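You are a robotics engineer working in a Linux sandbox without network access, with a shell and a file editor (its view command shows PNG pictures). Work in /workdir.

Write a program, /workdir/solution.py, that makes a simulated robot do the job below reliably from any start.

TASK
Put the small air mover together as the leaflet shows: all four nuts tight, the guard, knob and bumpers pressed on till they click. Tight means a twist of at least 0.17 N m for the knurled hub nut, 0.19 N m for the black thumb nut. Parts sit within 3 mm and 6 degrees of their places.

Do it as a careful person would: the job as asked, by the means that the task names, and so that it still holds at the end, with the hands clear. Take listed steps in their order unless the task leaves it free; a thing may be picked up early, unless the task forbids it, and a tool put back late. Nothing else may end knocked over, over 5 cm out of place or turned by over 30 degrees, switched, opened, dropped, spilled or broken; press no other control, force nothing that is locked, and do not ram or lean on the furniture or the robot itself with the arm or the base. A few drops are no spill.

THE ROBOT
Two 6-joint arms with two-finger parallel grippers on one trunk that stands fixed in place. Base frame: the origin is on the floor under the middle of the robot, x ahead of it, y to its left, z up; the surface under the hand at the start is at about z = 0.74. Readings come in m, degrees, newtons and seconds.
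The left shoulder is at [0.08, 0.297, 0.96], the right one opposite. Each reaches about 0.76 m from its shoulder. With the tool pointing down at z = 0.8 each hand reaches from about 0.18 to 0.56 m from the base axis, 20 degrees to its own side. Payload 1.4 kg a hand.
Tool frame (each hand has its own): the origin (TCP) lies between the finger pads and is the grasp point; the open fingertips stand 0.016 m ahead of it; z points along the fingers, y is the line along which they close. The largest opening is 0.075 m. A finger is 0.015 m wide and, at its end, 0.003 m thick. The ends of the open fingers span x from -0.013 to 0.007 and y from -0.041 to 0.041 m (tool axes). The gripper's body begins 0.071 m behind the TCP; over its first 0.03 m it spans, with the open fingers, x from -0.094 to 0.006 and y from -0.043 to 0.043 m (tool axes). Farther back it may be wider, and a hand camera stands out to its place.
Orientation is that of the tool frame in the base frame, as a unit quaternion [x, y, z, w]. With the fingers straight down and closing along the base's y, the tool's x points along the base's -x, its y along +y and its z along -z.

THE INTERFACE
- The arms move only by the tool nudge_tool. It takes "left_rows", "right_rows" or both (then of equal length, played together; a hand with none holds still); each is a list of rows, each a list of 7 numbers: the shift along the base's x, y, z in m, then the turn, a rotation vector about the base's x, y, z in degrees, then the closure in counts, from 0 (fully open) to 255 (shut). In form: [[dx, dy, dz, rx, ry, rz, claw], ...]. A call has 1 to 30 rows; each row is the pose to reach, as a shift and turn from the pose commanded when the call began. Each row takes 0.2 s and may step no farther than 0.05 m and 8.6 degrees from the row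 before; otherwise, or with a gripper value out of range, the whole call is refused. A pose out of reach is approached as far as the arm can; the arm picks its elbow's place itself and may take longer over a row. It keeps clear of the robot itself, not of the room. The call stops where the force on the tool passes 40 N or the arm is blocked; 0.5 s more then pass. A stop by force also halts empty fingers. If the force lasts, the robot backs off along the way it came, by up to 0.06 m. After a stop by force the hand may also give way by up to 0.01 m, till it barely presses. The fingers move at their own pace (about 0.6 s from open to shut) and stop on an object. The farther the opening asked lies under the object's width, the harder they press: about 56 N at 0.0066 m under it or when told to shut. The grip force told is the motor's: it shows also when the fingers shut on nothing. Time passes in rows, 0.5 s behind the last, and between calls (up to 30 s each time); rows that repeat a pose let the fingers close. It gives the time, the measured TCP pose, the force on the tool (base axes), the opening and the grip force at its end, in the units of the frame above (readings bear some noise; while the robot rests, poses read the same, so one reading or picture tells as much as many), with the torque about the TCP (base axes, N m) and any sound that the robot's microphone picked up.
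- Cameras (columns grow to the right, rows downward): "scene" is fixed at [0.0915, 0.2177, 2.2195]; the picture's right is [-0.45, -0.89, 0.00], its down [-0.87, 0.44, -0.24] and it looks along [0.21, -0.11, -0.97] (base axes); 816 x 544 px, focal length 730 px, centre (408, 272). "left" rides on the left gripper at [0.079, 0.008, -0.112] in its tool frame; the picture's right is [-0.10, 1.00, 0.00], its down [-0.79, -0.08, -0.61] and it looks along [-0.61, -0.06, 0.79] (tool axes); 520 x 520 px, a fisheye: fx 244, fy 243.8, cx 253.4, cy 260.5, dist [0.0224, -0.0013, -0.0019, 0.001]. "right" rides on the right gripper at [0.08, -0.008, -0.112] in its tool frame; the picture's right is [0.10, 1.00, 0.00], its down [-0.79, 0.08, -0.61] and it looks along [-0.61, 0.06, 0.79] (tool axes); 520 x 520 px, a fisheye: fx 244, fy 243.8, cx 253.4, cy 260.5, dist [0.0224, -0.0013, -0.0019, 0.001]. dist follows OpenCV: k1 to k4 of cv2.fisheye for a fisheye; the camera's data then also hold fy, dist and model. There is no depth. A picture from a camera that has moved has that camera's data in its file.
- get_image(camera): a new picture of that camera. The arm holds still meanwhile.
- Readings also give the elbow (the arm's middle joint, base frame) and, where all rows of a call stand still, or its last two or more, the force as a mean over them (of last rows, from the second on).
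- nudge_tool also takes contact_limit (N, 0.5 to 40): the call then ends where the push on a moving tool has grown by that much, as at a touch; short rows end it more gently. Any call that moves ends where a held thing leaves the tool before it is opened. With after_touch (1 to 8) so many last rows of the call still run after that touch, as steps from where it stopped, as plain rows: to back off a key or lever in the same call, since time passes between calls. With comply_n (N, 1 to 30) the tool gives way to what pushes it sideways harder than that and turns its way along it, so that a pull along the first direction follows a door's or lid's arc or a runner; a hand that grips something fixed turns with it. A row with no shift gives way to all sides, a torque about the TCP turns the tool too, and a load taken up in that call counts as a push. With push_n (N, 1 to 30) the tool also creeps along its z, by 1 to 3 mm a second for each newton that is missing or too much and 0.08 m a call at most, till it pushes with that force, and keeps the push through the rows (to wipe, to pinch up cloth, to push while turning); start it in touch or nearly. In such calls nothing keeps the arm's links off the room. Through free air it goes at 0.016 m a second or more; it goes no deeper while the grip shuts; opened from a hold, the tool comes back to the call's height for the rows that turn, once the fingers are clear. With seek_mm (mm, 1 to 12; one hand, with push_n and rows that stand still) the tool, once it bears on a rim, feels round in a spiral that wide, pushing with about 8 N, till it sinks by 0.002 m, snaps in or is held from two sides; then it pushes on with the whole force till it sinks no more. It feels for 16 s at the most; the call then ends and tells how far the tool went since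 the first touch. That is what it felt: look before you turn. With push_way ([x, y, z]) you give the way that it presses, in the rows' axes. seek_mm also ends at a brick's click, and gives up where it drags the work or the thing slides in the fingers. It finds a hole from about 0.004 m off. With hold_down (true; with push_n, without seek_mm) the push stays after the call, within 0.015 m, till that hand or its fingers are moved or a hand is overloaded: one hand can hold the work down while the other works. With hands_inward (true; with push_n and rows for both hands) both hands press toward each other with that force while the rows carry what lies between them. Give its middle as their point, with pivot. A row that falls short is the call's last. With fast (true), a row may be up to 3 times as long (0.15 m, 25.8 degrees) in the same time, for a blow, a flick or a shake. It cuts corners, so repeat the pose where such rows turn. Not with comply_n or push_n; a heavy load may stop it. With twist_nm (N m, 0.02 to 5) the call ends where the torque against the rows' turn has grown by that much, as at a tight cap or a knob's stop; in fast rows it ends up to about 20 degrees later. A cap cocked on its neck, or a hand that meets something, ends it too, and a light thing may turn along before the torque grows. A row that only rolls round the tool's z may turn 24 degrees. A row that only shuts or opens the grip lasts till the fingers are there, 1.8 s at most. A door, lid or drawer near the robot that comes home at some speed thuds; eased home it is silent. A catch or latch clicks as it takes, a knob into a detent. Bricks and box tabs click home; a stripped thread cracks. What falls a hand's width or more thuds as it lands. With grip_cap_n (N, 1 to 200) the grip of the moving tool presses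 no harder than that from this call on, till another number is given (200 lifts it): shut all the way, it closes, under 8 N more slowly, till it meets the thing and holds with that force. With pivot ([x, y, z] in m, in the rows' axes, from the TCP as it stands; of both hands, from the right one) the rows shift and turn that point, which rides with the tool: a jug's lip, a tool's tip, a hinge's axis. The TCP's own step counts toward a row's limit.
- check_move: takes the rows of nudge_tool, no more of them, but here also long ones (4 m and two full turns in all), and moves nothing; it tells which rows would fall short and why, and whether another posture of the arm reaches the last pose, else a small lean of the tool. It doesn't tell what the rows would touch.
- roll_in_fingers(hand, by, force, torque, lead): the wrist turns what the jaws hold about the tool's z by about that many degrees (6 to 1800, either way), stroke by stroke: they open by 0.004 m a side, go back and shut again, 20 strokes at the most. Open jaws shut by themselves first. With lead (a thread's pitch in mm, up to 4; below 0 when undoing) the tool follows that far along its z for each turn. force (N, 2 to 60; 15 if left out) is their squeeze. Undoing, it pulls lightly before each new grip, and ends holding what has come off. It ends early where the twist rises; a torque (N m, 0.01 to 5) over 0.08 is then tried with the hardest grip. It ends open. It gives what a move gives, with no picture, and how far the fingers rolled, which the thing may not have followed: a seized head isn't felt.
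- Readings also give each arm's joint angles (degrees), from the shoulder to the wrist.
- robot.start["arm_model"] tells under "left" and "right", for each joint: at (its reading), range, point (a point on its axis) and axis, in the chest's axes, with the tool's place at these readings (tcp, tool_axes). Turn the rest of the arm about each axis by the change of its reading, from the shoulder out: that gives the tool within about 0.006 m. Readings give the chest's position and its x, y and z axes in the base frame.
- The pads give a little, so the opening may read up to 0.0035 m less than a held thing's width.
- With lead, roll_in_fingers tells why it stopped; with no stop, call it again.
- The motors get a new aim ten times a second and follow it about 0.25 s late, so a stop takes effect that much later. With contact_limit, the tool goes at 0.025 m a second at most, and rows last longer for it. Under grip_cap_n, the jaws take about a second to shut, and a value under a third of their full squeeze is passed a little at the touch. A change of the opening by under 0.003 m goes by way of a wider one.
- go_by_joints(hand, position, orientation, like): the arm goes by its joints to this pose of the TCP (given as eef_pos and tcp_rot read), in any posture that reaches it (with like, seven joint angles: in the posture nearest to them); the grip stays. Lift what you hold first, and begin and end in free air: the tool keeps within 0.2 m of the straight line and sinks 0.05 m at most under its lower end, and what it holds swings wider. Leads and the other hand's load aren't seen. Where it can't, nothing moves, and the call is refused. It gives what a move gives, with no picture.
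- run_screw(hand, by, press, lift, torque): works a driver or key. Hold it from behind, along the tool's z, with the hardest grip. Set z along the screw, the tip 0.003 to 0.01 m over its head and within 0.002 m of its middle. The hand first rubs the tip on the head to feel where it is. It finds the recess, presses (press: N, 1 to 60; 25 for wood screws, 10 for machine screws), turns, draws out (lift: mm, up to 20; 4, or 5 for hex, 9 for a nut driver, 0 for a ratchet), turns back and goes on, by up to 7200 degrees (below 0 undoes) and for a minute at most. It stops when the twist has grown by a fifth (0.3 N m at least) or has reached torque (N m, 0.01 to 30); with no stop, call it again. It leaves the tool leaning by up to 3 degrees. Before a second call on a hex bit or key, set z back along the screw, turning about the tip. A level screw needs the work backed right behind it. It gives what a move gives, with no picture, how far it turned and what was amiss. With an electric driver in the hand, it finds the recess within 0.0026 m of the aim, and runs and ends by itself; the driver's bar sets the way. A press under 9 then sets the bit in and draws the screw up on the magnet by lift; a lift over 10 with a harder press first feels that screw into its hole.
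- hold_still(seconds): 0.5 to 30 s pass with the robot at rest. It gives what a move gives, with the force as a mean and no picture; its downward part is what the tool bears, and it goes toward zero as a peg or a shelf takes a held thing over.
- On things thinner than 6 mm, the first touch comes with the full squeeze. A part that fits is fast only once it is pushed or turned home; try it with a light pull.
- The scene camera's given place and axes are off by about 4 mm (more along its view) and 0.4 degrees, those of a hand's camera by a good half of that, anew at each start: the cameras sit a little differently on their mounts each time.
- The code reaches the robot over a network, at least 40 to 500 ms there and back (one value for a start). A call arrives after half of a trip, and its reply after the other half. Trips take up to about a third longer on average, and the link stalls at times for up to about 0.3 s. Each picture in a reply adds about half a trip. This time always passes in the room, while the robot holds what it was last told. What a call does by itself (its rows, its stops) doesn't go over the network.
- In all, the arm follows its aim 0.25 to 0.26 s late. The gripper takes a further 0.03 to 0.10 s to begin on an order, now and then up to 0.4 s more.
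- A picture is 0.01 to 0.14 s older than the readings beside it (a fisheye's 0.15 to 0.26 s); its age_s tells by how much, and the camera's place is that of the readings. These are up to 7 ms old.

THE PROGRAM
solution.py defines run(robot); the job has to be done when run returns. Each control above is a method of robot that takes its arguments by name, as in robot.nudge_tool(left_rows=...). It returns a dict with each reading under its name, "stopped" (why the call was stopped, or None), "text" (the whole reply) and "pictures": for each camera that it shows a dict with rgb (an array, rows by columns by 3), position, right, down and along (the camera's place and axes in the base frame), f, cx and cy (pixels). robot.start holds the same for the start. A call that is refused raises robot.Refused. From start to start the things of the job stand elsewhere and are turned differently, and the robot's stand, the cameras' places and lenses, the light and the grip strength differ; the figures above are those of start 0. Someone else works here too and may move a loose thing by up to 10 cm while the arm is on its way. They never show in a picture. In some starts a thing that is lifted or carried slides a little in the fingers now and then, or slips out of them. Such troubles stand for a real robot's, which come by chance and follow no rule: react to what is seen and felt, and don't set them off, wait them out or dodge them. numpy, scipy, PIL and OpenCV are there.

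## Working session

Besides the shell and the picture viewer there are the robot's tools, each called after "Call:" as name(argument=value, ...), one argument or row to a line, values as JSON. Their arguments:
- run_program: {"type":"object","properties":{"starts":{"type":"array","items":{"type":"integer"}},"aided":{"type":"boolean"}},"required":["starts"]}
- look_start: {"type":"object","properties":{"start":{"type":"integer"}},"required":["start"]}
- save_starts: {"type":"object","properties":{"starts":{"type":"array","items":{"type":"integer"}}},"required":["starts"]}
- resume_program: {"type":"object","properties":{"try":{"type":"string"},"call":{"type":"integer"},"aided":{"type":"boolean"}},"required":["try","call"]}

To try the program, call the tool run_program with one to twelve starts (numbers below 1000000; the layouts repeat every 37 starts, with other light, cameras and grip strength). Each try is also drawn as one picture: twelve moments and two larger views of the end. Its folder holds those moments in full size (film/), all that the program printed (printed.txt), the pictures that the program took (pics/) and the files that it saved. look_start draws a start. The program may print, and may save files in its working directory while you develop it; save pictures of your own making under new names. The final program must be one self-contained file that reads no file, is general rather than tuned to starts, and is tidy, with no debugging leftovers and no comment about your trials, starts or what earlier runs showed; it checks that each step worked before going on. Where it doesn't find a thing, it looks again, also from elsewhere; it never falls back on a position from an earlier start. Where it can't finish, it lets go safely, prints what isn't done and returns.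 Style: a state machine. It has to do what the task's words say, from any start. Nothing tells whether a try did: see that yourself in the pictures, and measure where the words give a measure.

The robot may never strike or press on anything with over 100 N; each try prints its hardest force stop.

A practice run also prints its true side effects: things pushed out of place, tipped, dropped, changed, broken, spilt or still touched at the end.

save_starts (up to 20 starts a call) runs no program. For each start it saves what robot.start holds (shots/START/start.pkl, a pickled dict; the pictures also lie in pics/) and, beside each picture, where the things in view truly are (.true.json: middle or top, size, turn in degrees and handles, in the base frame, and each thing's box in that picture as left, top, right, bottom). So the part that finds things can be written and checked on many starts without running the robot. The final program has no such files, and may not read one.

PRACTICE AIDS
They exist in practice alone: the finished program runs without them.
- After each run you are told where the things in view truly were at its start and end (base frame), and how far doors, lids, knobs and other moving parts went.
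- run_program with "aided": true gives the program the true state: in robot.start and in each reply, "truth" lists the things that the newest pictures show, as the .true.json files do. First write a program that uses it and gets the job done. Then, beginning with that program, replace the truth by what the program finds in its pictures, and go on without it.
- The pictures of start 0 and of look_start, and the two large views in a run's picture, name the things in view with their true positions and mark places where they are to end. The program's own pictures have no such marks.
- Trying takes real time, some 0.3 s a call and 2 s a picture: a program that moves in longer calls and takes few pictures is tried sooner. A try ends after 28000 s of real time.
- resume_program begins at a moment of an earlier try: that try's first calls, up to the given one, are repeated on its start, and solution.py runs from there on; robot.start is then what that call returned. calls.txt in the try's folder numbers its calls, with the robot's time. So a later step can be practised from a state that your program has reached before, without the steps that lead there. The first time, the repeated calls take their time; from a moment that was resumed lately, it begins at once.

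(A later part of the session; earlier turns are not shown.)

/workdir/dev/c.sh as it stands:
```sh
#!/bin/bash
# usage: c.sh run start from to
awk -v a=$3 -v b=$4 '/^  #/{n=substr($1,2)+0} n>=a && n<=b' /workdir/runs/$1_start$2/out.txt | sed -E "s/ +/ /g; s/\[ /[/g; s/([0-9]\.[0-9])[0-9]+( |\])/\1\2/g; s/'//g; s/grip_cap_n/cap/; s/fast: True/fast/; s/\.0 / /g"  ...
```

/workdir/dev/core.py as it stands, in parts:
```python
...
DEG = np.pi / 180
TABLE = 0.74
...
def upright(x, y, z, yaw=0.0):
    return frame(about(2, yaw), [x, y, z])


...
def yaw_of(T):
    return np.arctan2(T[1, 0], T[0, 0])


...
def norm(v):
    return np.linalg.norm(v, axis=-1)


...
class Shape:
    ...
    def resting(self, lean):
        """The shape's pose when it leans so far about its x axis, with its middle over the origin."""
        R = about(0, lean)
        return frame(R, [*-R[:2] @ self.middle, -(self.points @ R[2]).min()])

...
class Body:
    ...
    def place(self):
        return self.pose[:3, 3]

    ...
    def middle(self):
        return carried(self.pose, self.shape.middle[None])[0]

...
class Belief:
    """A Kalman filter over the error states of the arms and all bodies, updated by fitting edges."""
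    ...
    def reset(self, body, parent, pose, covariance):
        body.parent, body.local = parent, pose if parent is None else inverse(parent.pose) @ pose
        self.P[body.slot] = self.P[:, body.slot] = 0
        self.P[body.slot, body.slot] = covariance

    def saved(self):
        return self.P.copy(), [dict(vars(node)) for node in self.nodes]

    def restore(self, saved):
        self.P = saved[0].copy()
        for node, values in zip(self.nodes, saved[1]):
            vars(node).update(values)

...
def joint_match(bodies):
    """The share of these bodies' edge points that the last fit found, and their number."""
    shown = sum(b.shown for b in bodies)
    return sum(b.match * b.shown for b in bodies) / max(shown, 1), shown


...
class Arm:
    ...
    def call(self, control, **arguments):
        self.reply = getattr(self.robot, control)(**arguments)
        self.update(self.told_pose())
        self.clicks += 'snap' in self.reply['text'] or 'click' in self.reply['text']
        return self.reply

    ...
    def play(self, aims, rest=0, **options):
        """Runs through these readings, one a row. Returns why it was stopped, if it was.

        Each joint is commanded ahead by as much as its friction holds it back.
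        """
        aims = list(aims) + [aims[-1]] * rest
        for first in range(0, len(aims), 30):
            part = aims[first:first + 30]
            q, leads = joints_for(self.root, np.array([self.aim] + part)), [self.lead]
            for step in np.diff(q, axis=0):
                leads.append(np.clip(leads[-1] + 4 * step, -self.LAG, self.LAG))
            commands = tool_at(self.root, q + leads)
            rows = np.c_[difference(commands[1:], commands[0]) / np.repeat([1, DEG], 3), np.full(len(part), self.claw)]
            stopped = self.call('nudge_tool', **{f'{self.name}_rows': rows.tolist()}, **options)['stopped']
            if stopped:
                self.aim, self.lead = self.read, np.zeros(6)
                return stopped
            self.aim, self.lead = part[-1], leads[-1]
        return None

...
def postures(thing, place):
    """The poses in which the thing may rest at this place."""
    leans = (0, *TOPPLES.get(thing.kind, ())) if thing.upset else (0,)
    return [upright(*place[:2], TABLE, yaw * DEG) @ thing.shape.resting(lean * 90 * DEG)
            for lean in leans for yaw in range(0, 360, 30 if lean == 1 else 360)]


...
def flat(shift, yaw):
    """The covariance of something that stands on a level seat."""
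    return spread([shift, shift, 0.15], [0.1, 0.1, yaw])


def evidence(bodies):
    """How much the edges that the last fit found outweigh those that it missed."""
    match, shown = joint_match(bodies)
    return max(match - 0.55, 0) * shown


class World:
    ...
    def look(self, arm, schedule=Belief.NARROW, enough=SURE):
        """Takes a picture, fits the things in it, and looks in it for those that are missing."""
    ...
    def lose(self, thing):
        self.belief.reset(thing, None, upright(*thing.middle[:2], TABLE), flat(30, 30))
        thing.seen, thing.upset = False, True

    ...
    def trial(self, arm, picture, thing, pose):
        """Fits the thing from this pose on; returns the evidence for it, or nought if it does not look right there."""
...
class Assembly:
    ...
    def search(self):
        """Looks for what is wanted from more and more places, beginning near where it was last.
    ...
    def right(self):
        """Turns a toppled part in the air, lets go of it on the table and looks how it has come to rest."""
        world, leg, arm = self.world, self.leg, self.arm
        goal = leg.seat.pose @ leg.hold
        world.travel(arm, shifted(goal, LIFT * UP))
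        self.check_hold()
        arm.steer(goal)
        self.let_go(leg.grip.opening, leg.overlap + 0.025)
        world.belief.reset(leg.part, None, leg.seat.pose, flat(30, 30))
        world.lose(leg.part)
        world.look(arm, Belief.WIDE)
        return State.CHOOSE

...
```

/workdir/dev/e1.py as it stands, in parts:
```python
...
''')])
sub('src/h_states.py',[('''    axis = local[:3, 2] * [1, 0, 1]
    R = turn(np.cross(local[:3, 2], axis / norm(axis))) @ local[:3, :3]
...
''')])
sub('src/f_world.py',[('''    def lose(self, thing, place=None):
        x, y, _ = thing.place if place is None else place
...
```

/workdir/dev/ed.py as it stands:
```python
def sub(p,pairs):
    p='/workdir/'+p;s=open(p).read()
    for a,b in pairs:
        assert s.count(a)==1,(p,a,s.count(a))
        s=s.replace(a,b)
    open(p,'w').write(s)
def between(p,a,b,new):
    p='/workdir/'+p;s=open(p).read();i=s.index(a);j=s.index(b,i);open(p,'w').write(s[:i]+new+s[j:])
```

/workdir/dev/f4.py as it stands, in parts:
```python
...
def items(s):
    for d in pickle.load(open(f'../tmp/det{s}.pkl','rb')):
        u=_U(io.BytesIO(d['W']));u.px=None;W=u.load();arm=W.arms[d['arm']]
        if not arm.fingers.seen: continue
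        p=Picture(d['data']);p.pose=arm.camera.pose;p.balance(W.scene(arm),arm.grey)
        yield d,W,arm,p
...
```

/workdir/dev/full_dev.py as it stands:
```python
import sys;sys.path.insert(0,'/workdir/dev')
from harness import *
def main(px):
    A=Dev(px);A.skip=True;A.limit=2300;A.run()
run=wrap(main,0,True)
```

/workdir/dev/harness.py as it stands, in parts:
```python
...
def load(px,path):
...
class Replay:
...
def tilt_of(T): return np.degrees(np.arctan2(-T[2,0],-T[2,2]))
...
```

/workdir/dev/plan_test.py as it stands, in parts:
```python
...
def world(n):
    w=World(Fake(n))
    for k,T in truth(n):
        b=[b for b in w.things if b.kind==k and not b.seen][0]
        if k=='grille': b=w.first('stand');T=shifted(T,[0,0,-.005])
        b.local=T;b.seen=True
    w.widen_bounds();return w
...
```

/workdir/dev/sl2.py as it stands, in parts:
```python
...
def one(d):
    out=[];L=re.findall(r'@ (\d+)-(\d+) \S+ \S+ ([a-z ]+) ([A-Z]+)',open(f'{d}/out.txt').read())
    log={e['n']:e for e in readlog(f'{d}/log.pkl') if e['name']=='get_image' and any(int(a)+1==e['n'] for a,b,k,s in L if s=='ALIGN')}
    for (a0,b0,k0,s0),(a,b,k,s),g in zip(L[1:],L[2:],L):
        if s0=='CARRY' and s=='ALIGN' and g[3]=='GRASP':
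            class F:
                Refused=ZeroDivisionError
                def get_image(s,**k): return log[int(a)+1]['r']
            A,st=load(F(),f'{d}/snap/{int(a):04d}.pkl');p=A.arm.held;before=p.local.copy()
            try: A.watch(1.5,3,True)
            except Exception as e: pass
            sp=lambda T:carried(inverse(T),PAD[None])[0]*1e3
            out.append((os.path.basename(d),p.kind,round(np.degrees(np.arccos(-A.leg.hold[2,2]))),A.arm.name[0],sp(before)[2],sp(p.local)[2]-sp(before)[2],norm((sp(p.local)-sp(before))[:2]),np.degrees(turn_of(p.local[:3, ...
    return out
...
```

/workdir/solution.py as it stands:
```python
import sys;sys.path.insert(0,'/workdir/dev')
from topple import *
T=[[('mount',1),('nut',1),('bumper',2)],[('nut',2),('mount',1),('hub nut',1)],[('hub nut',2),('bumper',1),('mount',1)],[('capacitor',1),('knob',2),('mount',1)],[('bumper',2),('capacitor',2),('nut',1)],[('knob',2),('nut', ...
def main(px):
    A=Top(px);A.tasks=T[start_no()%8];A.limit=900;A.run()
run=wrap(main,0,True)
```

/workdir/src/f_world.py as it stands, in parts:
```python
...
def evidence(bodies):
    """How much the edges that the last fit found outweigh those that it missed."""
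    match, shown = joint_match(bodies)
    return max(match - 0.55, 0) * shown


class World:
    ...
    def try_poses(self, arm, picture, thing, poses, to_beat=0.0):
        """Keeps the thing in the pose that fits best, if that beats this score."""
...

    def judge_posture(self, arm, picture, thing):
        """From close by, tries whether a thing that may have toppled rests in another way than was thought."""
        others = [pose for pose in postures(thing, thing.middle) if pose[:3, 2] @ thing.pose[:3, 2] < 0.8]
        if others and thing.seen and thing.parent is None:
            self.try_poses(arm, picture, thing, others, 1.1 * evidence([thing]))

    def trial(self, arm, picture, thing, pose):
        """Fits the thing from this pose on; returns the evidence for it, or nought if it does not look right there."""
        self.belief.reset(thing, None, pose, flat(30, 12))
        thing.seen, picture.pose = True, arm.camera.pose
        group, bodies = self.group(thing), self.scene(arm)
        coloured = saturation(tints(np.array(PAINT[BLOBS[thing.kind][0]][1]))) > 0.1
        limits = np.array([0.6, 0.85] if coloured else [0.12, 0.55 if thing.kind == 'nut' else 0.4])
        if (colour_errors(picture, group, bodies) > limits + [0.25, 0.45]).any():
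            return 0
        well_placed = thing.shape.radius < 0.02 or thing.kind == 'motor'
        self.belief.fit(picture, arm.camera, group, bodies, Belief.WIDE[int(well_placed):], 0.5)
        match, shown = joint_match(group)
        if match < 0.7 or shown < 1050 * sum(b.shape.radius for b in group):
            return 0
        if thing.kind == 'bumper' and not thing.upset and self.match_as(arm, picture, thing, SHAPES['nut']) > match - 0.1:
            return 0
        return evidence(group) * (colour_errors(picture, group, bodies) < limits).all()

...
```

View /workdir/dev/v.png

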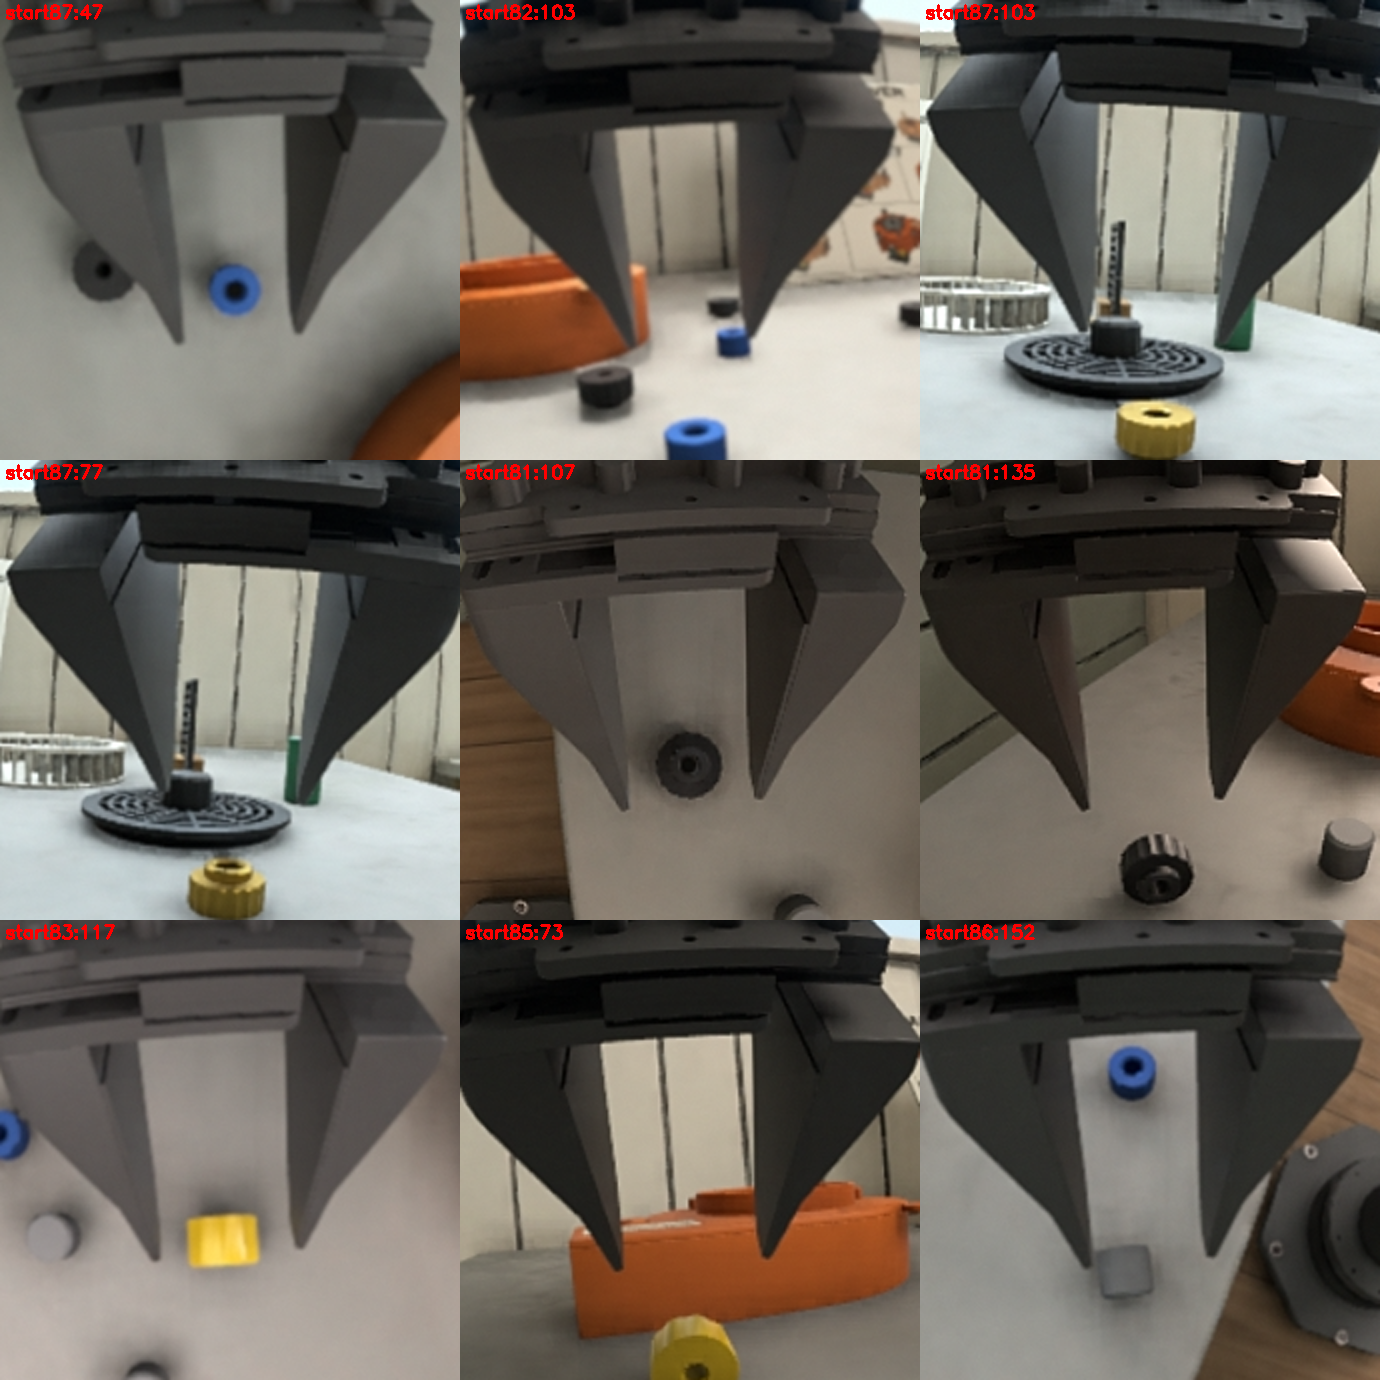

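```bash
cd /workdir/dev; export OMP_NUM_THREADS=1 OPENBLAS_NUM_THREADS=1; cat > e3.py <<'E'
from ed import *
sub('src/h_states.py',[('''        world.belief.reset(leg.part, None, leg.seat.pose, flat(30, 30))
        world.lose(leg.part)
        world.look(arm, Belief.WIDE)
''','''        part.local, part.parent = leg.seat.pose, None
        expected = upright(*part.middle[:2], TABLE, yaw_of(part.pose)) @ part.shape.resting(part.lean * 90 * DEG)
        world.belief.reset(part, None, expected, flat(5, 10))
        world.look(arm, Belief.WIDE)
'''),('''        world, leg, arm = self.world, self.leg, self.arm
        goal = leg.seat.pose @ leg.hold
''','''        world, leg, arm, part = self.world, self.leg, self.arm, self.leg.part
        goal = leg.seat.pose @ leg.hold
''')])
E
PYTHONPATH=. python e3.py; python build.py
cat > jp.py <<'E'
from harness import *
from core import *
import glob,re
out=[]
ds=sorted(sum([glob.glob(f'../runs/{r}_start*') for r in sys.argv[2:]],[]))
for d in ds[int(sys.argv[1])::2]:
    lines=[l for l in open(d+'/out.txt') if l.startswith('@')];rb=Replay(d[8:]);idx=[e['n'] for e in rb.L]
    for l0,l1 in zip(lines,lines[1:]):
        m=re.match(r'@ (\d+)-\d+ .* (?:CHOOSE|ARRANGE) (mount|hub nut|nut|bumper|knob|capacitor) ([lr])\d+.* from \[(.*?)\]',l0);m1=re.match(r'@ (\d+)-(\d+) .* REACH',l1)
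        if not(m and m1) or 'BAD' in l1: continue
        f=f'{d}/snap/{int(m[1]):04d}.pkl'
        if not os.path.exists(f): continue
        A,st=load(rb,f);w=A.world;arm=w.arms['lr'.index(m[3])];n=int(m1[2]);xy=np.array(m[4].split(),float)
        p=min((b for b in w.things if b.kind==m[2]),key=lambda b:norm(b.place[:2]-xy))
        if p.parent is not None: continue
        rb.k=idx.index(n)-2
        try: arm.call('nudge_tool');pic=w.look(arm)
        except AssertionError: continue
        if not p.seen: continue
        p.upset=True;cur=evidence([p]),p.match,p.shown;lean=p.lean;best={};saved=w.belief.saved()
        for pose in postures(p,p.middle):
            e=w.trial(arm,pic,p,pose);best[p.lean]=max(best.get(p.lean,(0,0,0)),(e,p.match,p.shown));w.belief.restore(saved)
        tr=re.search(r'TRUE \(.*, (\d+)\)',l1)
        r=dict(d=d[8:],n=n,kind=p.kind,tilt=round(tilt_of(arm.pose)),lean=lean,cur=cur,best=best,true=tr and int(tr[1]));out.append(r)
pickle.dump(out,open(f'jp{sys.argv[1]}.pkl','wb'))
E
(timeout 570 python jp.py 0 022 024 2>&1 | tail -5) & timeout 570 python jp.py 1 022 024 2>&1 | tail -5; wait
```

```text
(no output)
```

```bash
cd /workdir/dev; export OMP_NUM_THREADS=1 OPENBLAS_NUM_THREADS=1; cat > jq.py <<'E'
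import pickle,numpy as np,collections
R=pickle.load(open('jp0.pkl','rb'))+pickle.load(open('jp1.pkl','rb'))
g=lambda r,k:r['best'].get(k,(0,0,0))
for kind in('mount','nut','hub nut','bumper','knob','capacitor'):
    U=[r for r in R if r['kind']==kind and r['d'].startswith('022')]
    print(kind,len(U))
    for k in(1,2):
        q=sorted([(g(r,k)[0]/max(r['cur'][0],g(r,0)[0],1e-3),r['tilt']) for r in U])[::-1]
        print('  upright, rival',k,' '.join(f'{a:.2f}@{t}' for a,t in q[:9]))
    for r in R:
        if r['kind']==kind and r['d'].startswith('024') and (r['lean'] or r['true']): print('    ',r['d'][-2:],r['n'],'t',r['tilt'],'lean',r['lean'],'true',r['true'],f"cur {r['cur'][0]:.1f}",' | '.join('%.1f %.2f/%d'%g(r,k) for k in range(3)))
E
python jq.py | cut -c1-150
```

```text
mount 41
  upright, rival 1 0.00@30 0.00@30 0.00@30 0.00@30 0.00@21 0.00@20 0.00@20 0.00@20 0.00@20
  upright, rival 2 0.00@30 0.00@30 0.00@30 0.00@30 0.00@21 0.00@20 0.00@20 0.00@20 0.00@20
     80 37 t -35 lean 1 true 90 cur 5.8 0.0 0.46/35 | 5.9 0.86/19 | 0.0 0.00/0
     82 92 t -34 lean 1 true 90 cur 7.7 0.0 0.47/35 | 7.8 0.85/26 | 0.0 0.00/0
     81 163 t 25 lean 1 true 90 cur 4.9 0.0 0.49/51 | 0.0 0.65/50 | 0.0 0.00/0
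     83 227 t 51 lean 1 true 90 cur 12.5 0.0 0.50/53 | 13.0 0.81/50 | 0.0 0.00/0
     85 232 t 49 lean 1 true 90 cur 13.2 0.0 0.53/53 | 13.9 0.81/53 | 0.0 0.00/0
     87 35 t -35 lean 1 true 90 cur 6.2 0.0 0.42/33 | 7.0 0.82/26 | 0.0 0.00/0
     87 37 t 30 lean 1 true 90 cur 10.3 0.0 0.57/51 | 10.3 0.76/50 | 0.0 0.00/0
nut 44
  upright, rival 1 1.05@30 1.00@30 0.98@30 0.95@30 0.94@30 0.87@30 0.87@30 0.86@30 0.84@30
  upright, rival 2 0.00@32 0.00@31 0.00@31 0.00@31 0.00@31 0.00@31 0.00@30 0.00@30 0.00@30
     80 62 t -36 lean 1 true 90 cur 5.0 0.0 0.51/36 | 0.0 0.83/17 | 0.0 0.51/36
     84 203 t -35 lean 1 true 90 cur 6.4 0.0 0.44/35 | 6.5 0.86/21 | 0.0 0.44/35
     81 93 t 50 lean 1 true 90 cur 8.7 0.0 0.58/51 | 8.7 0.86/28 | 0.0 0.33/63
     81 107 t -35 lean 2 true 180 cur 4.7 0.0 0.69/35 | 0.0 0.70/17 | 0.0 0.69/35
     81 122 t 20 lean 1 true 90 cur 5.3 0.0 0.62/49 | 5.7 0.75/28 | 0.0 0.48/59
     81 135 t 25 lean 1 true 90 cur 7.0 0.0 0.58/49 | 6.8 0.79/28 | 0.0 0.45/58
     85 112 t -10 lean 1 true 90 cur 9.5 0.0 0.46/48 | 9.6 0.86/31 | 0.0 0.48/53
     85 124 t 0 lean 1 true 90 cur 9.7 0.0 0.41/49 | 9.6 0.86/31 | 0.0 0.50/57
     85 136 t 1 lean 1 true 90 cur 9.6 0.0 0.45/49 | 9.7 0.86/31 | 0.0 0.37/58
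     85 148 t 0 lean 1 true 90 cur 9.6 0.0 0.47/49 | 9.3 0.86/30 | 0.0 0.37/58
     85 160 t 0 lean 1 true 90 cur 9.6 0.0 0.47/49 | 9.7 0.86/31 | 0.0 0.37/58
     85 172 t 0 lean 1 true 90 cur 9.3 0.0 0.44/49 | 9.3 0.86/30 | 0.0 0.38/57
     85 184 t -5 lean 1 true 90 cur 9.2 0.0 0.44/48 | 9.3 0.86/30 | 0.0 0.40/54
     85 196 t 0 lean 1 true 90 cur 9.6 0.0 0.43/49 | 9.7 0.86/31 | 0.0 0.38/57
     85 208 t 0 lean 1 true 90 cur 9.4 0.0 0.46/49 | 9.4 0.86/30 | 0.0 0.37/58
hub nut 11
  upright, rival 1 0.00@30 0.00@21 0.00@11 0.00@10 0.00@10 0.00@10 0.00@10 0.00@10 0.00@10
  upright, rival 2 0.00@30 0.00@21 0.00@11 0.00@10 0.00@10 0.00@10 0.00@10 0.00@10 0.00@10
     82 36 t -36 lean 1 true 90 cur 7.6 0.0 0.45/36 | 7.9 0.80/32 | 0.0 0.46/36
     82 48 t 50 lean 2 true 180 cur 12.9 0.0 0.58/44 | 0.0 0.44/40 | 12.8 0.84/44
     82 61 t -30 lean 1 true 90 cur 7.5 0.0 0.44/36 | 7.5 0.82/28 | 0.0 0.44/36
     86 113 t -36 lean 1 true 90 cur 3.7 0.0 0.50/37 | 3.9 0.78/17 | 0.0 0.51/37
     81 190 t -31 lean 1 true 90 cur 7.1 0.0 0.46/33 | 7.1 0.77/32 | 0.0 0.47/33
     87 63 t 35 lean 1 true 0 cur 8.2 0.0 0.64/40 | 8.4 0.77/38 | 0.0 0.49/39
     87 77 t 49 lean 2 true 0 cur 11.5 0.0 0.61/45 | 0.0 0.50/41 | 11.5 0.81/44
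     87 89 t 30 lean 1 true 0 cur 9.5 0.0 0.65/40 | 10.3 0.81/40 | 0.0 0.56/40
     87 103 t 50 lean 2 true 0 cur 0.0 10.0 0.78/44 | 0.0 0.48/41 | 0.0 0.41/42
bumper 32
  upright, rival 1 1.29@20 1.26@20 1.25@30 1.25@20 1.20@10 1.16@20 1.15@20 1.14@10 1.10@19
  upright, rival 2 0.00@45 0.00@45 0.00@37 0.00@30 0.00@20 0.00@20 0.00@20 0.00@20 0.00@20
     80 86 t 11 lean 1 true 90 cur 2.0 0.0 0.60/26 | 0.0 0.68/38 | 0.0 0.37/50
     80 102 t 49 lean 1 true 90 cur 0.0 0.0 0.67/30 | 10.6 0.79/45 | 0.0 0.53/53
     80 104 t -29 lean 1 true 90 cur 3.7 0.0 0.75/0 | 4.3 0.75/21 | 0.0 0.07/24
     80 106 t 49 lean 1 true 90 cur 0.0 0.0 0.64/30 | 8.0 0.78/34 | 0.0 0.52/53
     80 108 t -29 lean 1 true 90 cur 3.5 0.0 0.74/0 | 4.2 0.73/24 | 0.0 0.18/24
     80 132 t 34 lean 1 true 0 cur 0.0 8.4 0.85/28 | 7.4 0.73/41 | 0.0 0.50/52
     80 146 t 49 lean 1 true 90 cur 0.0 0.0 0.65/29 | 10.5 0.73/59 | 0.0 0.42/47
     80 148 t 45 lean 1 true 90 cur 12.7 0.0 0.60/30 | 12.8 0.75/63 | 0.0 0.46/54
     84 39 t 50 lean 1 true 0 cur 0.3 6.1 0.75/30 | 0.0 0.83/35 | 0.0 0.58/54
     84 43 t -25 lean 1 true 0 cur 6.1 0.0 0.67/13 | 6.1 0.73/34 | 0.0 0.30/37
     84 55 t 50 lean 2 true 0 cur 15.6 9.2 0.86/30 | 0.0 0.75/26 | 16.2 0.85/54
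     84 69 t -25 lean 1 true 0 cur 0.0 0.0 0.00/0 | 8.9 0.84/31 | 0.0 0.20/26
     84 71 t -25 lean 1 true 0 cur 6.9 0.0 0.83/0 | 7.3 0.83/26 | 0.0 0.26/28
     86 140 t -15 lean 1 true 0 cur 12.2 0.0 0.59/16 | 12.1 0.76/57 | 0.0 0.30/40
     86 152 t -24 lean 1 true 0 cur 0.0 0.0 0.45/0 | 0.0 0.55/18 | 0.0 0.27/24
     86 165 t 51 lean 2 true 0 cur 14.1 8.9 0.86/29 | 0.0 0.79/26 | 14.1 0.84/48
     86 179 t -15 lean 1 true 0 cur 9.4 0.0 0.55/16 | 10.0 0.72/58 | 0.0 0.28/40
     86 200 t 49 lean 1 true 0 cur 3.7 0.0 0.67/30 | 0.0 0.69/40 | 0.0 0.49/54
     86 221 t 50 lean 1 true 0 cur 10.4 0.0 0.65/30 | 13.8 0.79/58 | 0.0 0.50/52
     86 223 t -15 lean 1 true 0 cur 9.1 0.0 0.59/16 | 10.8 0.74/58 | 0.0 0.31/40
knob 15
  upright, rival 1 0.00@37 0.00@30 0.00@30 0.00@30 0.00@20 0.00@20 0.00@20 0.00@10 0.00@0
  upright, rival 2 0.00@37 0.00@30 0.00@30 0.00@30 0.00@20 0.00@20 0.00@20 0.00@10 0.00@0
     83 92 t -30 lean 1 true 85 cur 5.5 0.0 0.46/24 | 5.6 0.83/20 | 0.0 0.31/48
     83 105 t 50 lean 2 true 180 cur 16.2 10.6 0.79/44 | 0.0 0.48/39 | 16.8 0.81/66
     83 117 t -35 lean 1 true 85 cur 8.4 0.0 0.46/24 | 8.4 0.85/28 | 0.0 0.30/48
     83 129 t 50 lean 2 true 180 cur 17.5 11.9 0.83/43 | 0.0 0.49/40 | 17.6 0.83/63
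     83 142 t -35 lean 1 true 85 cur 8.3 0.0 0.46/24 | 8.3 0.85/28 | 0.0 0.31/48
     83 154 t 50 lean 2 true 180 cur 16.5 11.1 0.81/43 | 0.0 0.50/42 | 16.5 0.81/63
     83 166 t -35 lean 1 true 85 cur 8.2 0.0 0.46/24 | 8.3 0.85/28 | 0.0 0.31/48
     83 178 t 50 lean 2 true 180 cur 17.9 11.9 0.83/43 | 0.0 0.46/65 | 17.9 0.83/63
     83 190 t -35 lean 1 true 85 cur 8.2 0.0 0.47/24 | 8.3 0.85/28 | 0.0 0.31/48
     83 202 t 50 lean 2 true 180 cur 16.9 11.7 0.82/44 | 0.0 0.49/42 | 16.9 0.81/64
     85 35 t -25 lean 1 true 90 cur 7.5 0.0 0.46/15 | 7.7 0.85/26 | 0.0 0.25/43
     85 47 t 50 lean 1 true 90 cur 14.9 0.0 0.46/42 | 14.6 0.79/62 | 0.0 0.38/62
     85 59 t -35 lean 2 true 180 cur 14.5 7.6 0.87/24 | 0.0 0.40/28 | 14.5 0.85/48
     85 71 t -5 lean 1 true 85 cur 1.8 0.0 0.54/35 | 8.3 0.74/43 | 0.0 0.44/59
     85 73 t 50 lean 1 true 85 cur 8.0 0.0 0.44/43 | 15.1 0.81/58 | 0.0 0.39/67
     85 75 t -5 lean 1 true 85 cur 2.2 0.0 0.56/35 | 8.5 0.75/43 | 0.0 0.41/59
     85 77 t 50 lean 1 true 85 cur 8.5 0.0 0.47/43 | 14.9 0.80/60 | 0.0 0.39/67
     85 79 t -5 lean 1 true 85 cur 1.0 0.0 0.51/35 | 8.4 0.74/43 | 0.0 0.43/59
     85 81 t 50 lean 1 true 85 cur 9.4 0.0 0.45/43 | 16.1 0.82/60 | 0.0 0.40/67
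     85 83 t -5 lean 1 true 85 cur 6.7 0.0 0.53/35 | 9.0 0.76/43 | 0.0 0.42/59
     85 85 t 50 lean 1 true 85 cur 9.3 0.0 0.45/43 | 17.0 0.83/61 | 0.0 0.41/67
capacitor 12
  upright, rival 1 0.00@52 0.00@20 0.00@11 0.00@11 0.00@11 0.00@10 0.00@10 0.00@10 0.00@0
  upright, rival 2 11509.71@0 0.60@52 0.56@10 0.54@10 0.53@11 0.52@11 0.51@11 0.50@0 0.48@20
     84 99 t 50 lean 1 true 90 cur 11.4 0.0 0.46/60 | 27.5 0.83/97 | 0.0 0.45/54
     84 101 t 30 lean 1 true 90 cur 12.0 0.0 0.16/103 | 12.1 0.84/42 | 0.0 0.22/55
     84 113 t -35 lean 1 true 90 cur 12.8 0.0 0.25/72 | 12.9 0.86/42 | 0.0 0.34/22
     84 137 t 1 lean 1 true 90 cur 12.5 0.0 0.28/100 | 12.6 0.85/42 | 0.0 0.30/52
     84 150 t -30 lean 1 true 90 cur 11.3 0.0 0.20/75 | 11.7 0.86/38 | 0.0 0.39/28
     84 162 t 51 lean 2 true 180 cur 15.2 0.0 0.66/67 | 0.0 0.44/41 | 14.9 0.83/53
     84 175 t -30 lean 1 true 90 cur 12.8 0.0 0.31/72 | 12.9 0.86/42 | 0.0 0.47/24
     86 69 t 50 lean 1 true 90 cur 12.5 0.0 0.40/55 | 27.2 0.83/97 | 0.0 0.38/56
     86 71 t 10 lean 1 true 90 cur 12.4 0.0 0.36/101 | 12.0 0.83/43 | 0.0 0.40/53
     86 83 t -24 lean 1 true 90 cur 12.0 0.0 0.26/79 | 14.5 0.82/53 | 0.0 0.41/31
     86 86 t -25 lean 1 true 90 cur 14.6 0.0 0.32/79 | 15.0 0.84/52 | 0.0 0.41/31
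     86 99 t -35 lean 2 true 0 cur 7.6 22.7 0.87/72 | 0.0 0.49/32 | 0.0 0.87/24
     83 61 t -36 lean 1 true 90 cur 16.0 0.0 0.37/74 | 15.9 0.83/57 | 0.0 0.46/28
     87 117 t -30 lean 1 true 0 cur 12.1 0.0 0.30/72 | 12.1 0.84/42 | 0.0 0.46/22
```

```bash
cd /workdir/dev; export OMP_NUM_THREADS=1 OPENBLAS_NUM_THREADS=1; cat > jq2.py <<'E'
import pickle,numpy as np,collections
R=pickle.load(open('jp0.pkl','rb'))+pickle.load(open('jp1.pkl','rb'))
for base in(.62,.66,.69):
  print('base',base)
  ev=lambda t:(t[0]>0)*max(t[1]-base,0)*t[2]
  g=lambda r,k:ev(r['best'].get(k,(0,0,0)))
  for kind in('nut','bumper','capacitor'):
    U=[r for r in R if r['kind']==kind and r['d'].startswith('022')]
    for k in(1,2):
        q=sorted([(g(r,k)/max(ev(r['cur']),1e-3),r['tilt'],r['cur'][1]) for r in U])[::-1]
        print('  ',kind,'rival',k,' '.join(f'{min(a,99):.2f}@{t}({m:.2f})' for a,t,m in q[:6]))
E
python jq2.py; grep -n 'impeller' ../runs/022_start61/out.txt | head -20 | cut -c1-200; ./c.sh 022 61 176 204 | cut -c1-220
```

```text
base 0.62
   nut rival 1 1.05@30(0.82) 1.00@30(0.83) 0.98@30(0.83) 0.97@30(0.80) 0.95@30(0.80) 0.88@30(0.82)
   nut rival 2 0.00@32(0.85) 0.00@31(0.86) 0.00@31(0.86) 0.00@31(0.85) 0.00@31(0.85) 0.00@31(0.84)
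   bumper rival 1 1.27@37(0.84) 1.20@20(0.83) 1.20@20(0.86) 1.18@20(0.86) 1.17@30(0.85) 1.10@10(0.86)
   bumper rival 2 0.00@45(0.82) 0.00@45(0.80) 0.00@37(0.84) 0.00@30(0.85) 0.00@20(0.86) 0.00@20(0.86)
   capacitor rival 1 0.00@52(0.76) 0.00@20(0.82) 0.00@11(0.86) 0.00@11(0.85) 0.00@11(0.85) 0.00@10(0.86)
   capacitor rival 2 99.00@0(0.48) 0.61@52(0.76) 0.57@10(0.85) 0.54@10(0.86) 0.52@11(0.86) 0.52@0(0.81)
base 0.66
   nut rival 1 1.06@30(0.82) 1.00@30(0.80) 1.00@30(0.83) 0.97@30(0.83) 0.95@30(0.80) 0.89@30(0.82)
   nut rival 2 0.00@32(0.85) 0.00@31(0.86) 0.00@31(0.86) 0.00@31(0.85) 0.00@31(0.85) 0.00@31(0.84)
   bumper rival 1 1.14@20(0.83) 1.13@37(0.84) 1.12@20(0.86) 1.12@20(0.86) 1.10@30(0.85) 1.01@10(0.86)
   bumper rival 2 0.00@45(0.82) 0.00@45(0.80) 0.00@37(0.84) 0.00@30(0.85) 0.00@20(0.86) 0.00@20(0.86)
   capacitor rival 1 0.00@52(0.76) 0.00@20(0.82) 0.00@11(0.86) 0.00@11(0.85) 0.00@11(0.85) 0.00@10(0.86)
   capacitor rival 2 99.00@0(0.48) 0.60@52(0.76) 0.58@10(0.85) 0.54@10(0.86) 0.53@0(0.81) 0.52@11(0.86)
base 0.69
   nut rival 1 1.06@30(0.82) 1.05@30(0.80) 1.00@30(0.83) 0.97@30(0.83) 0.94@30(0.80) 0.90@30(0.82)
   nut rival 2 0.00@32(0.85) 0.00@31(0.86) 0.00@31(0.86) 0.00@31(0.85) 0.00@31(0.85) 0.00@31(0.84)
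   bumper rival 1 1.07@20(0.83) 1.05@20(0.86) 1.04@20(0.86) 1.02@30(0.85) 0.97@37(0.84) 0.91@10(0.86)
   bumper rival 2 0.00@45(0.82) 0.00@45(0.80) 0.00@37(0.84) 0.00@30(0.85) 0.00@20(0.86) 0.00@20(0.86)
   capacitor rival 1 0.00@52(0.76) 0.00@20(0.82) 0.00@11(0.86) 0.00@11(0.85) 0.00@11(0.85) 0.00@10(0.86)
   capacitor rival 2 99.00@0(0.48) 0.59@10(0.85) 0.57@52(0.76) 0.55@0(0.81) 0.54@10(0.86) 0.52@11(0.86)
229:@ 174-174 t340+0 cpu0 impeller CHOOSE impeller r30 cost 4.0 from [ 0.66 -0.29] to seat dyaw 91
232:@ 174-176 t340+5 cpu0 impeller REACH 
237:@ 176-180 t344+6 cpu0 impeller GRASP gap 25.2
239:impeller, carry: the right arm was stopped on its way
240:@ 180-181 t350+3 cpu0 impeller CARRY BAD 
245:@ 181-185 t353+4 cpu1 impeller RECOVER 
246:@ 185-185 t357+0 cpu0 impeller CHOOSE 
253:@ 185-191 t357+13 cpu3 impeller SEARCH 
254:@ 191-191 t370+0 cpu0 impeller CHOOSE impeller r30 cost 3.8 from [ 0.64 -0.23] to seat dyaw 90
257:@ 191-193 t370+4 cpu0 impeller REACH 
262:@ 193-197 t374+6 cpu1 impeller GRASP gap 25.0
264:impeller, carry: the right arm was stopped on its way
265:@ 197-198 t381+3 cpu0 impeller CARRY BAD 
270:@ 198-202 t384+4 cpu1 impeller RECOVER 
271:@ 202-202 t388+0 cpu0 impeller CHOOSE 
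373:impeller, search: the impeller is not to be found
374:@ 202-303 t388+226 cpu45 impeller SEARCH BAD 
379:@ 303-307 t614+5 cpu1 impeller RECOVER 
380:@ 307-307 t618+0 cpu0 impeller CHOOSE 
483:impeller, search: the impeller is not to be found
 #176 look r fin0.85/37 low0.77/89 imp0.79/227 gri0.82/77
@ 174-176 t340+5 cpu0 impeller REACH 
 #177 t347 r 7r [0.1 0.5 -44.6] 2d c121 -> [659.8 -284.4 774.5] F[-1.5 -0.4 2.3] Mz-0 g39.3/0 
 #178 look r fin0.76/36 low0.77/52 imp0.79/202 gri0.84/67
 #179 t349 r 1r [0. 0. 0.] 0d c212 {cap: 200} -> [663.2 -284.3 774.8] F[7. 0.4 3.3] Mz-0.1 g25.2/56 
 #180 t350 r 4r [-1.4 -0 29.4] 0d c212 -> [659.3 -283.5 795.9] F[0.7 0.4 -3.3] Mz-0 g25.2/56 
@ 176-180 t344+6 cpu0 impeller GRASP gap 25.2
 #181 t353 r 14r [-180.4 242.7 81.4] 23d c212 -> [590.4 -128. 920.5] F[-5.3 -2.9 -0.8] Mz-0 g12.5/0 STOP stopped in row 9 (right hand): the held thing left the tool;
impeller, carry: the right arm was stopped on its way
@ 180-181 t350+3 cpu0 impeller CARRY BAD 
 #182 t354 r 1r [0. 0. 0.] 0d c212 -> [592.2 -129.7 920.9] F[-7.2 -2. -0.8] Mz-0 g12.5/0 
 #183 t355 r 1r [0. 0. 0.] 0d c168 {cap: 200} -> [592.3 -129.5 921. ] F[-7.4 -2.5 -1.9] Mz-0 g25.3/0 
 #184 t357 r 6r [-1.4 -0.4 40.6] 0d c168 -> [592.1 -130. 961.3] F[-7.7 -2.6 -2.8] Mz-0 g25.3/0 
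 #185 look r fin0.84/38 low0.78/271 mou0.82/6 mou0.71/14 mot0.75/143 gri0.85/25
@ 181-185 t353+4 cpu1 impeller RECOVER 
@ 185-185 t357+0 cpu0 impeller CHOOSE 
 #186 t361 r 9r [28 -115.8 -57.8] 39d c168 -> [619.6 -244.5 903.9] F[-10. -1.6 -1.6] Mz0 g25.3/0 
 #187 look r fin0.84/38 low0.75/114 gri0.79/79
 #188 t366 r 13r [4.3 0.2 8.5] 61d c168 -> [620.2 -246.9 907.2] F[-2.9 0.4 -1.4] Mz-0 g25.3/0 
 #189 look r fin0.83/38 low0.69/529 mou0.77/13 mou0.73/20 mou0.64/25 mot0.54/336 gri0.87/17
 #190 t370 r 10r [-76.9 233.2 -1.6] 36d c168 -> [543.4 -12.5 905.6] F[6.5 4. -0.1] Mz0 g25.3/0 
 #191 look r fin0.81/38 low0.72/483 mou0.63/11 mou0.68/12 mot0.81/284
@ 185-191 t357+13 cpu3 impeller SEARCH 
@ 191-191 t370+0 cpu0 impeller CHOOSE impeller r30 cost 3.8 from [0.6 -0.2] to seat dyaw 90
 #192 t374 r 10r [99.1 -208.9 -92.9] 11d c121 -> [642. -222.5 817.5] F[-5.3 -0.4 2. ] Mz-0 g39.1/0 
 #193 look r fin0.83/38 low0.71/199 imp0.76/229 gri0.85/21
@ 191-193 t370+4 cpu0 impeller REACH 
 #194 t377 r 7r [0.3 -2.6 -44.0] 1d c121 -> [643.9 -224.1 774.7] F[0.1 0.3 2.3] Mz-0 g39.1/0 
 #195 look r fin0.73/38 low0.64/103 imp0.73/221 gri0.87/8
 #196 t379 r 1r [0. 0. 0.] 0d c212 {cap: 200} -> [644.5 -223.4 773.6] F[-0.4 0.3 2.9] Mz0 g25.0/55 
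 #197 t381 r 4r [-1.4 -0.1 29.3 ] 0d c212 -> [641.9 -222.8 796.4] F[3.6 0.5 -4.4] Mz0 g25.0/56 
@ 193-197 t374+6 cpu1 impeller GRASP gap 25.0
 #198 t384 r 13r [-163.1 182.1 81.4] 15d c212 -> [491.6 -46.9 912.5] F[0.7 0.6 -1.1] Mz-0 g12.5/0 STOP stopped in row 12 (right hand): the held thing left the tool; 
impeller, carry: the right arm was stopped on its way
@ 197-198 t381+3 cpu0 impeller CARRY BAD 
 #199 t385 r 1r [0. 0. 0.] 0d c212 -> [490.4 -48.4 912.1] F[0. -0.8 -1.6] Mz-0 g12.5/0 
 #200 t386 r 1r [0. 0. 0.] 0d c168 {cap: 200} -> [490.5 -48.5 912.3] F[2.2 2.4 -0.1] Mz-0 g25.5/0 
 #201 t388 r 6r [-1.2 -0.7 41.7] 0d c168 -> [490.9 -49.5 953.7] F[0.2 0.9 -2.5] Mz-0 g25.5/0 
 #202 look r fin0.84/37 low0.71/542 mou0.72/21 mou0.82/19 mot0.79/304
@ 198-202 t384+4 cpu1 impeller RECOVER 
@ 202-202 t388+0 cpu0 impeller CHOOSE 
 #203 t392 r 7r [51.4 36.6 -49.1 ] 25d c168 -> [541.4 -11.4 909.2] F[-3.7 -3. -0.4] Mz0 g25.5/0 
 #204 look r fin0.82/38 low0.76/483 mou0.64/11 mou0.75/12 mot0.81/284
```

```bash
cd /workdir/dev; export OMP_NUM_THREADS=1 OPENBLAS_NUM_THREADS=1; cat > e4.py <<'E'
from ed import *
sub('src/f_world.py',[('''    """How much the edges that the last fit found outweigh those that it missed."""
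    match, shown = joint_match(bodies)
    return max(match - 0.55, 0) * shown
''','''    """How much the edges that the last fit found outweigh those that it missed; lying is held less likely."""
    match, shown = joint_match(bodies)
    return max(match - 0.55, 0) * shown * (0.65 if bodies[0].lean == 1 else 1)
'''),
('''thing.kind == 'bumper' and not thing.upset and''','''thing.kind == 'bumper' and not thing.lean and''')])
between('src/f_world.py','    def judge_posture(','    def trial(','''    def judge_posture(self, arm, picture, thing):
        """From close by, tries whether a thing that may have toppled rests in another way than was thought.

        The ends of a lying thing look too much alike to be swapped: that shows once it has been stood up.
        """
        if thing.upset and thing.seen and thing.parent is None:
            others = [pose for pose in postures(thing, thing.middle)
                      if -0.8 - (thing.lean != 1) < pose[:3, 2] @ thing.pose[:3, 2] < 0.8]
            self.try_poses(arm, picture, thing, others, 1.1 * evidence([thing]))
            thing.upset = thing.lean > 0

''')
E
PYTHONPATH=. python e4.py; python build.py; cat f4.py; ls det* 2>/dev/null | head
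```

```text
from harness import *
from harness import _U
from core import *
import sys,io
def items(s):
    for d in pickle.load(open(f'../tmp/det{s}.pkl','rb')):
        u=_U(io.BytesIO(d['W']));u.px=None;W=u.load();arm=W.arms[d['arm']]
        if not arm.fingers.seen: continue
        p=Picture(d['data']);p.pose=arm.camera.pose;p.balance(W.scene(arm),arm.grey)
        yield d,W,arm,p
def job(a):
    s,kind=a;out=[]
    for d,W,arm,p in items(s):
        tr=[T for k,T in d['truth'] if k==('grille' if kind=='stand' else kind)];tr=[upright(*T[:2,3],TABLE,yaw_of(T)) for T in tr]
        bs=[b for b in W.things if b.kind==kind]
        for b in bs: W.belief.reset(b,None,upright(-FAR,0,TABLE),flat(1,1));b.seen=False
        sv=W.belief.saved();t0=time.process_time();W.find(arm,p,list(bs));dt=time.process_time()-t0;got=[b.place.copy() for b in bs if b.seen];gy=yaw_of(bs[0].pose);W.belief.restore(sv)
        for g in got:
            if min(norm(T[:2,3]-g[:2]) for T in tr)>.025: out.append(dict(s=s,n=d['n'],false=g))
        for T in tr:
            p.pose=arm.camera.pose;px=p.project(T[:3,3]+[0,0,.02]);dist=norm(T[:3,3]-p.pose[:3,3]);ok=any(norm(T[:2,3]-g[:2])<.025 for g in got)
            if not(dist<.44 and norm(px-260)<235): continue
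            b=bs[0];ch=Chart(p,W.scene(arm),kind,0);cells=ch.blobs(8);ds=[norm(ch.points[tuple(c)][:2]-T[:2,3]) for c in cells]
            rank=[(i,round(x*1e3)) for i,x in enumerate(ds) if x<.04]
            W.belief.reset(b,None,T,flat(30,12));b.seen=True;g=W.group(b);sc=W.scene(arm)
            c0=colour_errors(p,g,sc);W.belief.fit(p,arm.camera,g,sc,Belief.WIDE,.5);m,sh=joint_match(g);c1=colour_errors(p,g,sc);need=1050*sum(x.shape.radius for x in g)
            im=None
            if not ok:
                im=overlay(p,sc,3);im=cv2.getRectSubPix(im,(250,250),tuple(map(float,px*3)))[::-1,::-1].copy();cv2.putText(im,f"{s} {d['n']}",(3,14),0,.5,(0,255,255),1)
            out.append(dict(s=s,n=d['n'],k=d['k'],ok=ok,dist=dist,rank=rank,c0=c0,m=m,sh=sh,need=need,c1=c1,moved=norm(b.place-T[:3,3]),im=im,dt=dt,dy=wrapped(gy-yaw_of(T),PERIOD.get(kind,1e-9))))
            W.belief.restore(sv)
    return out
if __name__=='__main__':
    from multiprocessing import Pool
    kind=sys.argv[1];SS=[0,1,2,3,6,8,10,12,13,15,18,19]
    R=sum(Pool(2).map(job,[(s,kind) for s in SS],1),[]);pickle.dump(R,open(f'../tmp/f4_{kind}.pkl','wb'))
    print('false',sum('false' in r for r in R));R=[r for r in R if 'false' not in r]
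    print(' '.join(f"{s}:"+''.join('.Y'[r['ok']] for r in R if r['s']==s) for s in SS),'cpu',np.mean([r['dt'] for r in R]))
    bad=[r for r in R if not r['ok'] and r['sh']>r['need']*.8]
    print('yaw err',[round(np.degrees(r['dy'])) for r in R if r['ok']])
    if len(sys.argv)>2:
      for r in bad[:30]: print(f"{r['s']} #{r['n']} d{r['dist']:.2f} {r['rank']} c0{r['c0']} m{r['m']:.2f}/{r['sh']}>{r['need']:.0f} c1{r['c1']} mv{r['moved']*1e3:.0f}")
    ims=[r['im'] for r in bad[:24]]
    if ims: ims+=[ims[0]*0]*(-len(ims)%6);cv2.imwrite('../v/a.png',np.vstack([np.hstack(ims[i:i+6]) for i in range(0,len(ims),6)]))
det.py
```

```bash
cd /workdir/dev; export OMP_NUM_THREADS=1 OPENBLAS_NUM_THREADS=1; sed -i "s/W=u.load();arm=W.arms\[d\['arm'\]\]/W=u.load();arm=W.arms[d['arm']]\n        for b in W.belief.nodes:\n            if isinstance(b,Body): b.upset=len(sys.argv)>3;b.grip=GRIPS.get(b.kind)\n        for a in W.arms: a.fingers.shape=gripper_shape(a.gap)/" f4.py; for k in nut bumper knob; do timeout 280 python f4.py $k 2>&1 | head -2 | cut -c1-300; done
```

```text
false 148
0:YY 1:Y.YY 2:YY.YYYYY 3:YYYY.Y 6:YYYY.Y 8:YYY 10:YYYYYYY 12:YYYY 13:.Y....Y. 15:YYYYYY.Y 18:YYY 19:YY cpu 0.23525885095081955
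false 117
0:.. 1:Y. 2:YYYY.Y 3:YYYYYY.. 6:.YY.Y.Y 8:YY.Y 10:..YYYY 12:YY 13:.YY.YYY.. 15:YYY..Y 18:.Y 19:YY cpu 0.31457425757142843
false 0
0:YY 1:YYY.Y 2:YYYYYYYYY 3:YYYYY 6:YYYY.YYY 8:YYY 10:YYYYYY 12:YY 13:YYYYYYYYY 15:YYYYYYYY 18:YYY 19:YY cpu 0.1515668991612903
```

```bash
cd /workdir/dev; export OMP_NUM_THREADS=1 OPENBLAS_NUM_THREADS=1; cat > f5.py <<'E'
import pickle,numpy as np,collections,sys
R=pickle.load(open(f'../tmp/f4_{sys.argv[1]}.pkl','rb'))
c=collections.Counter((r['s'],tuple(np.round(r['false'][:2]/.03).astype(int)*3)) for r in R if 'false' in r);print(len(c),[(k[0],int(k[1][0]),int(k[1][1]),v) for k,v in sorted(c.items())][:60])
E
python f5.py nut; python f5.py bumper; python - <<'E'
import pickle,collections
d=pickle.load(open('/workdir/tmp/det0.pkl','rb'))
print(collections.Counter(k for k,T in d[0]['truth']))
for k,T in d[0]['truth']: print(k,T[:2,3].round(2))
E
```

```text
28 [(0, 30, 6, 6), (0, 36, 18, 5), (1, 45, 9, 5), (1, 60, 9, 3), (2, 39, 3, 7), (2, 42, 27, 8), (3, 36, 3, 9), (3, 48, 9, 9), (6, 42, 15, 2), (6, 45, 15, 8), (6, 60, 12, 9), (8, 57, 3, 4), (8, 66, 15, 3), (10, 39, -12, 1), (10, 39, -9, 7), (10, 45, 45, 7), (12, 36, -12, 2), (12, 39, -12, 2), (12, 54, 27, 3), (13, 39, 33, 2), (13, 42, 36, 7), (13, 66, -3, 3), (15, 36, 30, 8), (15, 45, 24, 9), (18, 39, -9, 5), (18, 39, 3, 5), (19, 42, 9, 6), (19, 48, 45, 3)]
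32 [(0, 36, 42, 2), (0, 45, 18, 4), (1, 24, -3, 1), (1, 30, 33, 2), (2, 36, 33, 5), (2, 42, -30, 1), (3, 30, -18, 2), (3, 48, 24, 9), (6, 42, 36, 7), (6, 48, 45, 6), (8, 36, -3, 3), (8, 45, 3, 3), (8, 69, -30, 1), (10, 42, 15, 8), (10, 51, 24, 10), (12, 42, 27, 3), (12, 54, 21, 4), (13, 39, 9, 1), (13, 39, 12, 3), (13, 54, 3, 5), (15, 45, -24, 1), (15, 48, 9, 1), (15, 48, 12, 6), (15, 48, 18, 12), (18, 36, 24, 1), (18, 48, 18, 1), (18, 51, 9, 3), (18, 51, 12, 1), (18, 51, 18, 3), (19, 42, 0, 4), (19, 42, 27, 2), (19, 45, 27, 2)]
Counter({'lower': 1, 'mount': 1, 'motor': 1, 'impeller': 1, 'capacitor': 1, 'grille': 1, 'upper': 1, 'hub nut': 1, 'guard': 1, 'knob': 1, 'nut': 1, 'bumper': 1})
lower [0.48 0.05]
mount [0.37 0.24]
motor [ 0.37 -0.18]
impeller [ 0.57 -0.19]
capacitor [ 0.73 -0.37]
grille [ 0.58 -0.34]
upper [0.58 0.35]
hub nut [ 0.32 -0.27]
guard [ 0.39 -0.42]
knob [0.62 0.11]
nut [0.42 0.49]
bumper [0.33 0.36]
```

```bash
cd /workdir; cp dev/full_dev.py solution.py; cp -r src src_v9; cp dev/core.py dev/core_025.py
```

```text
(no output)
```

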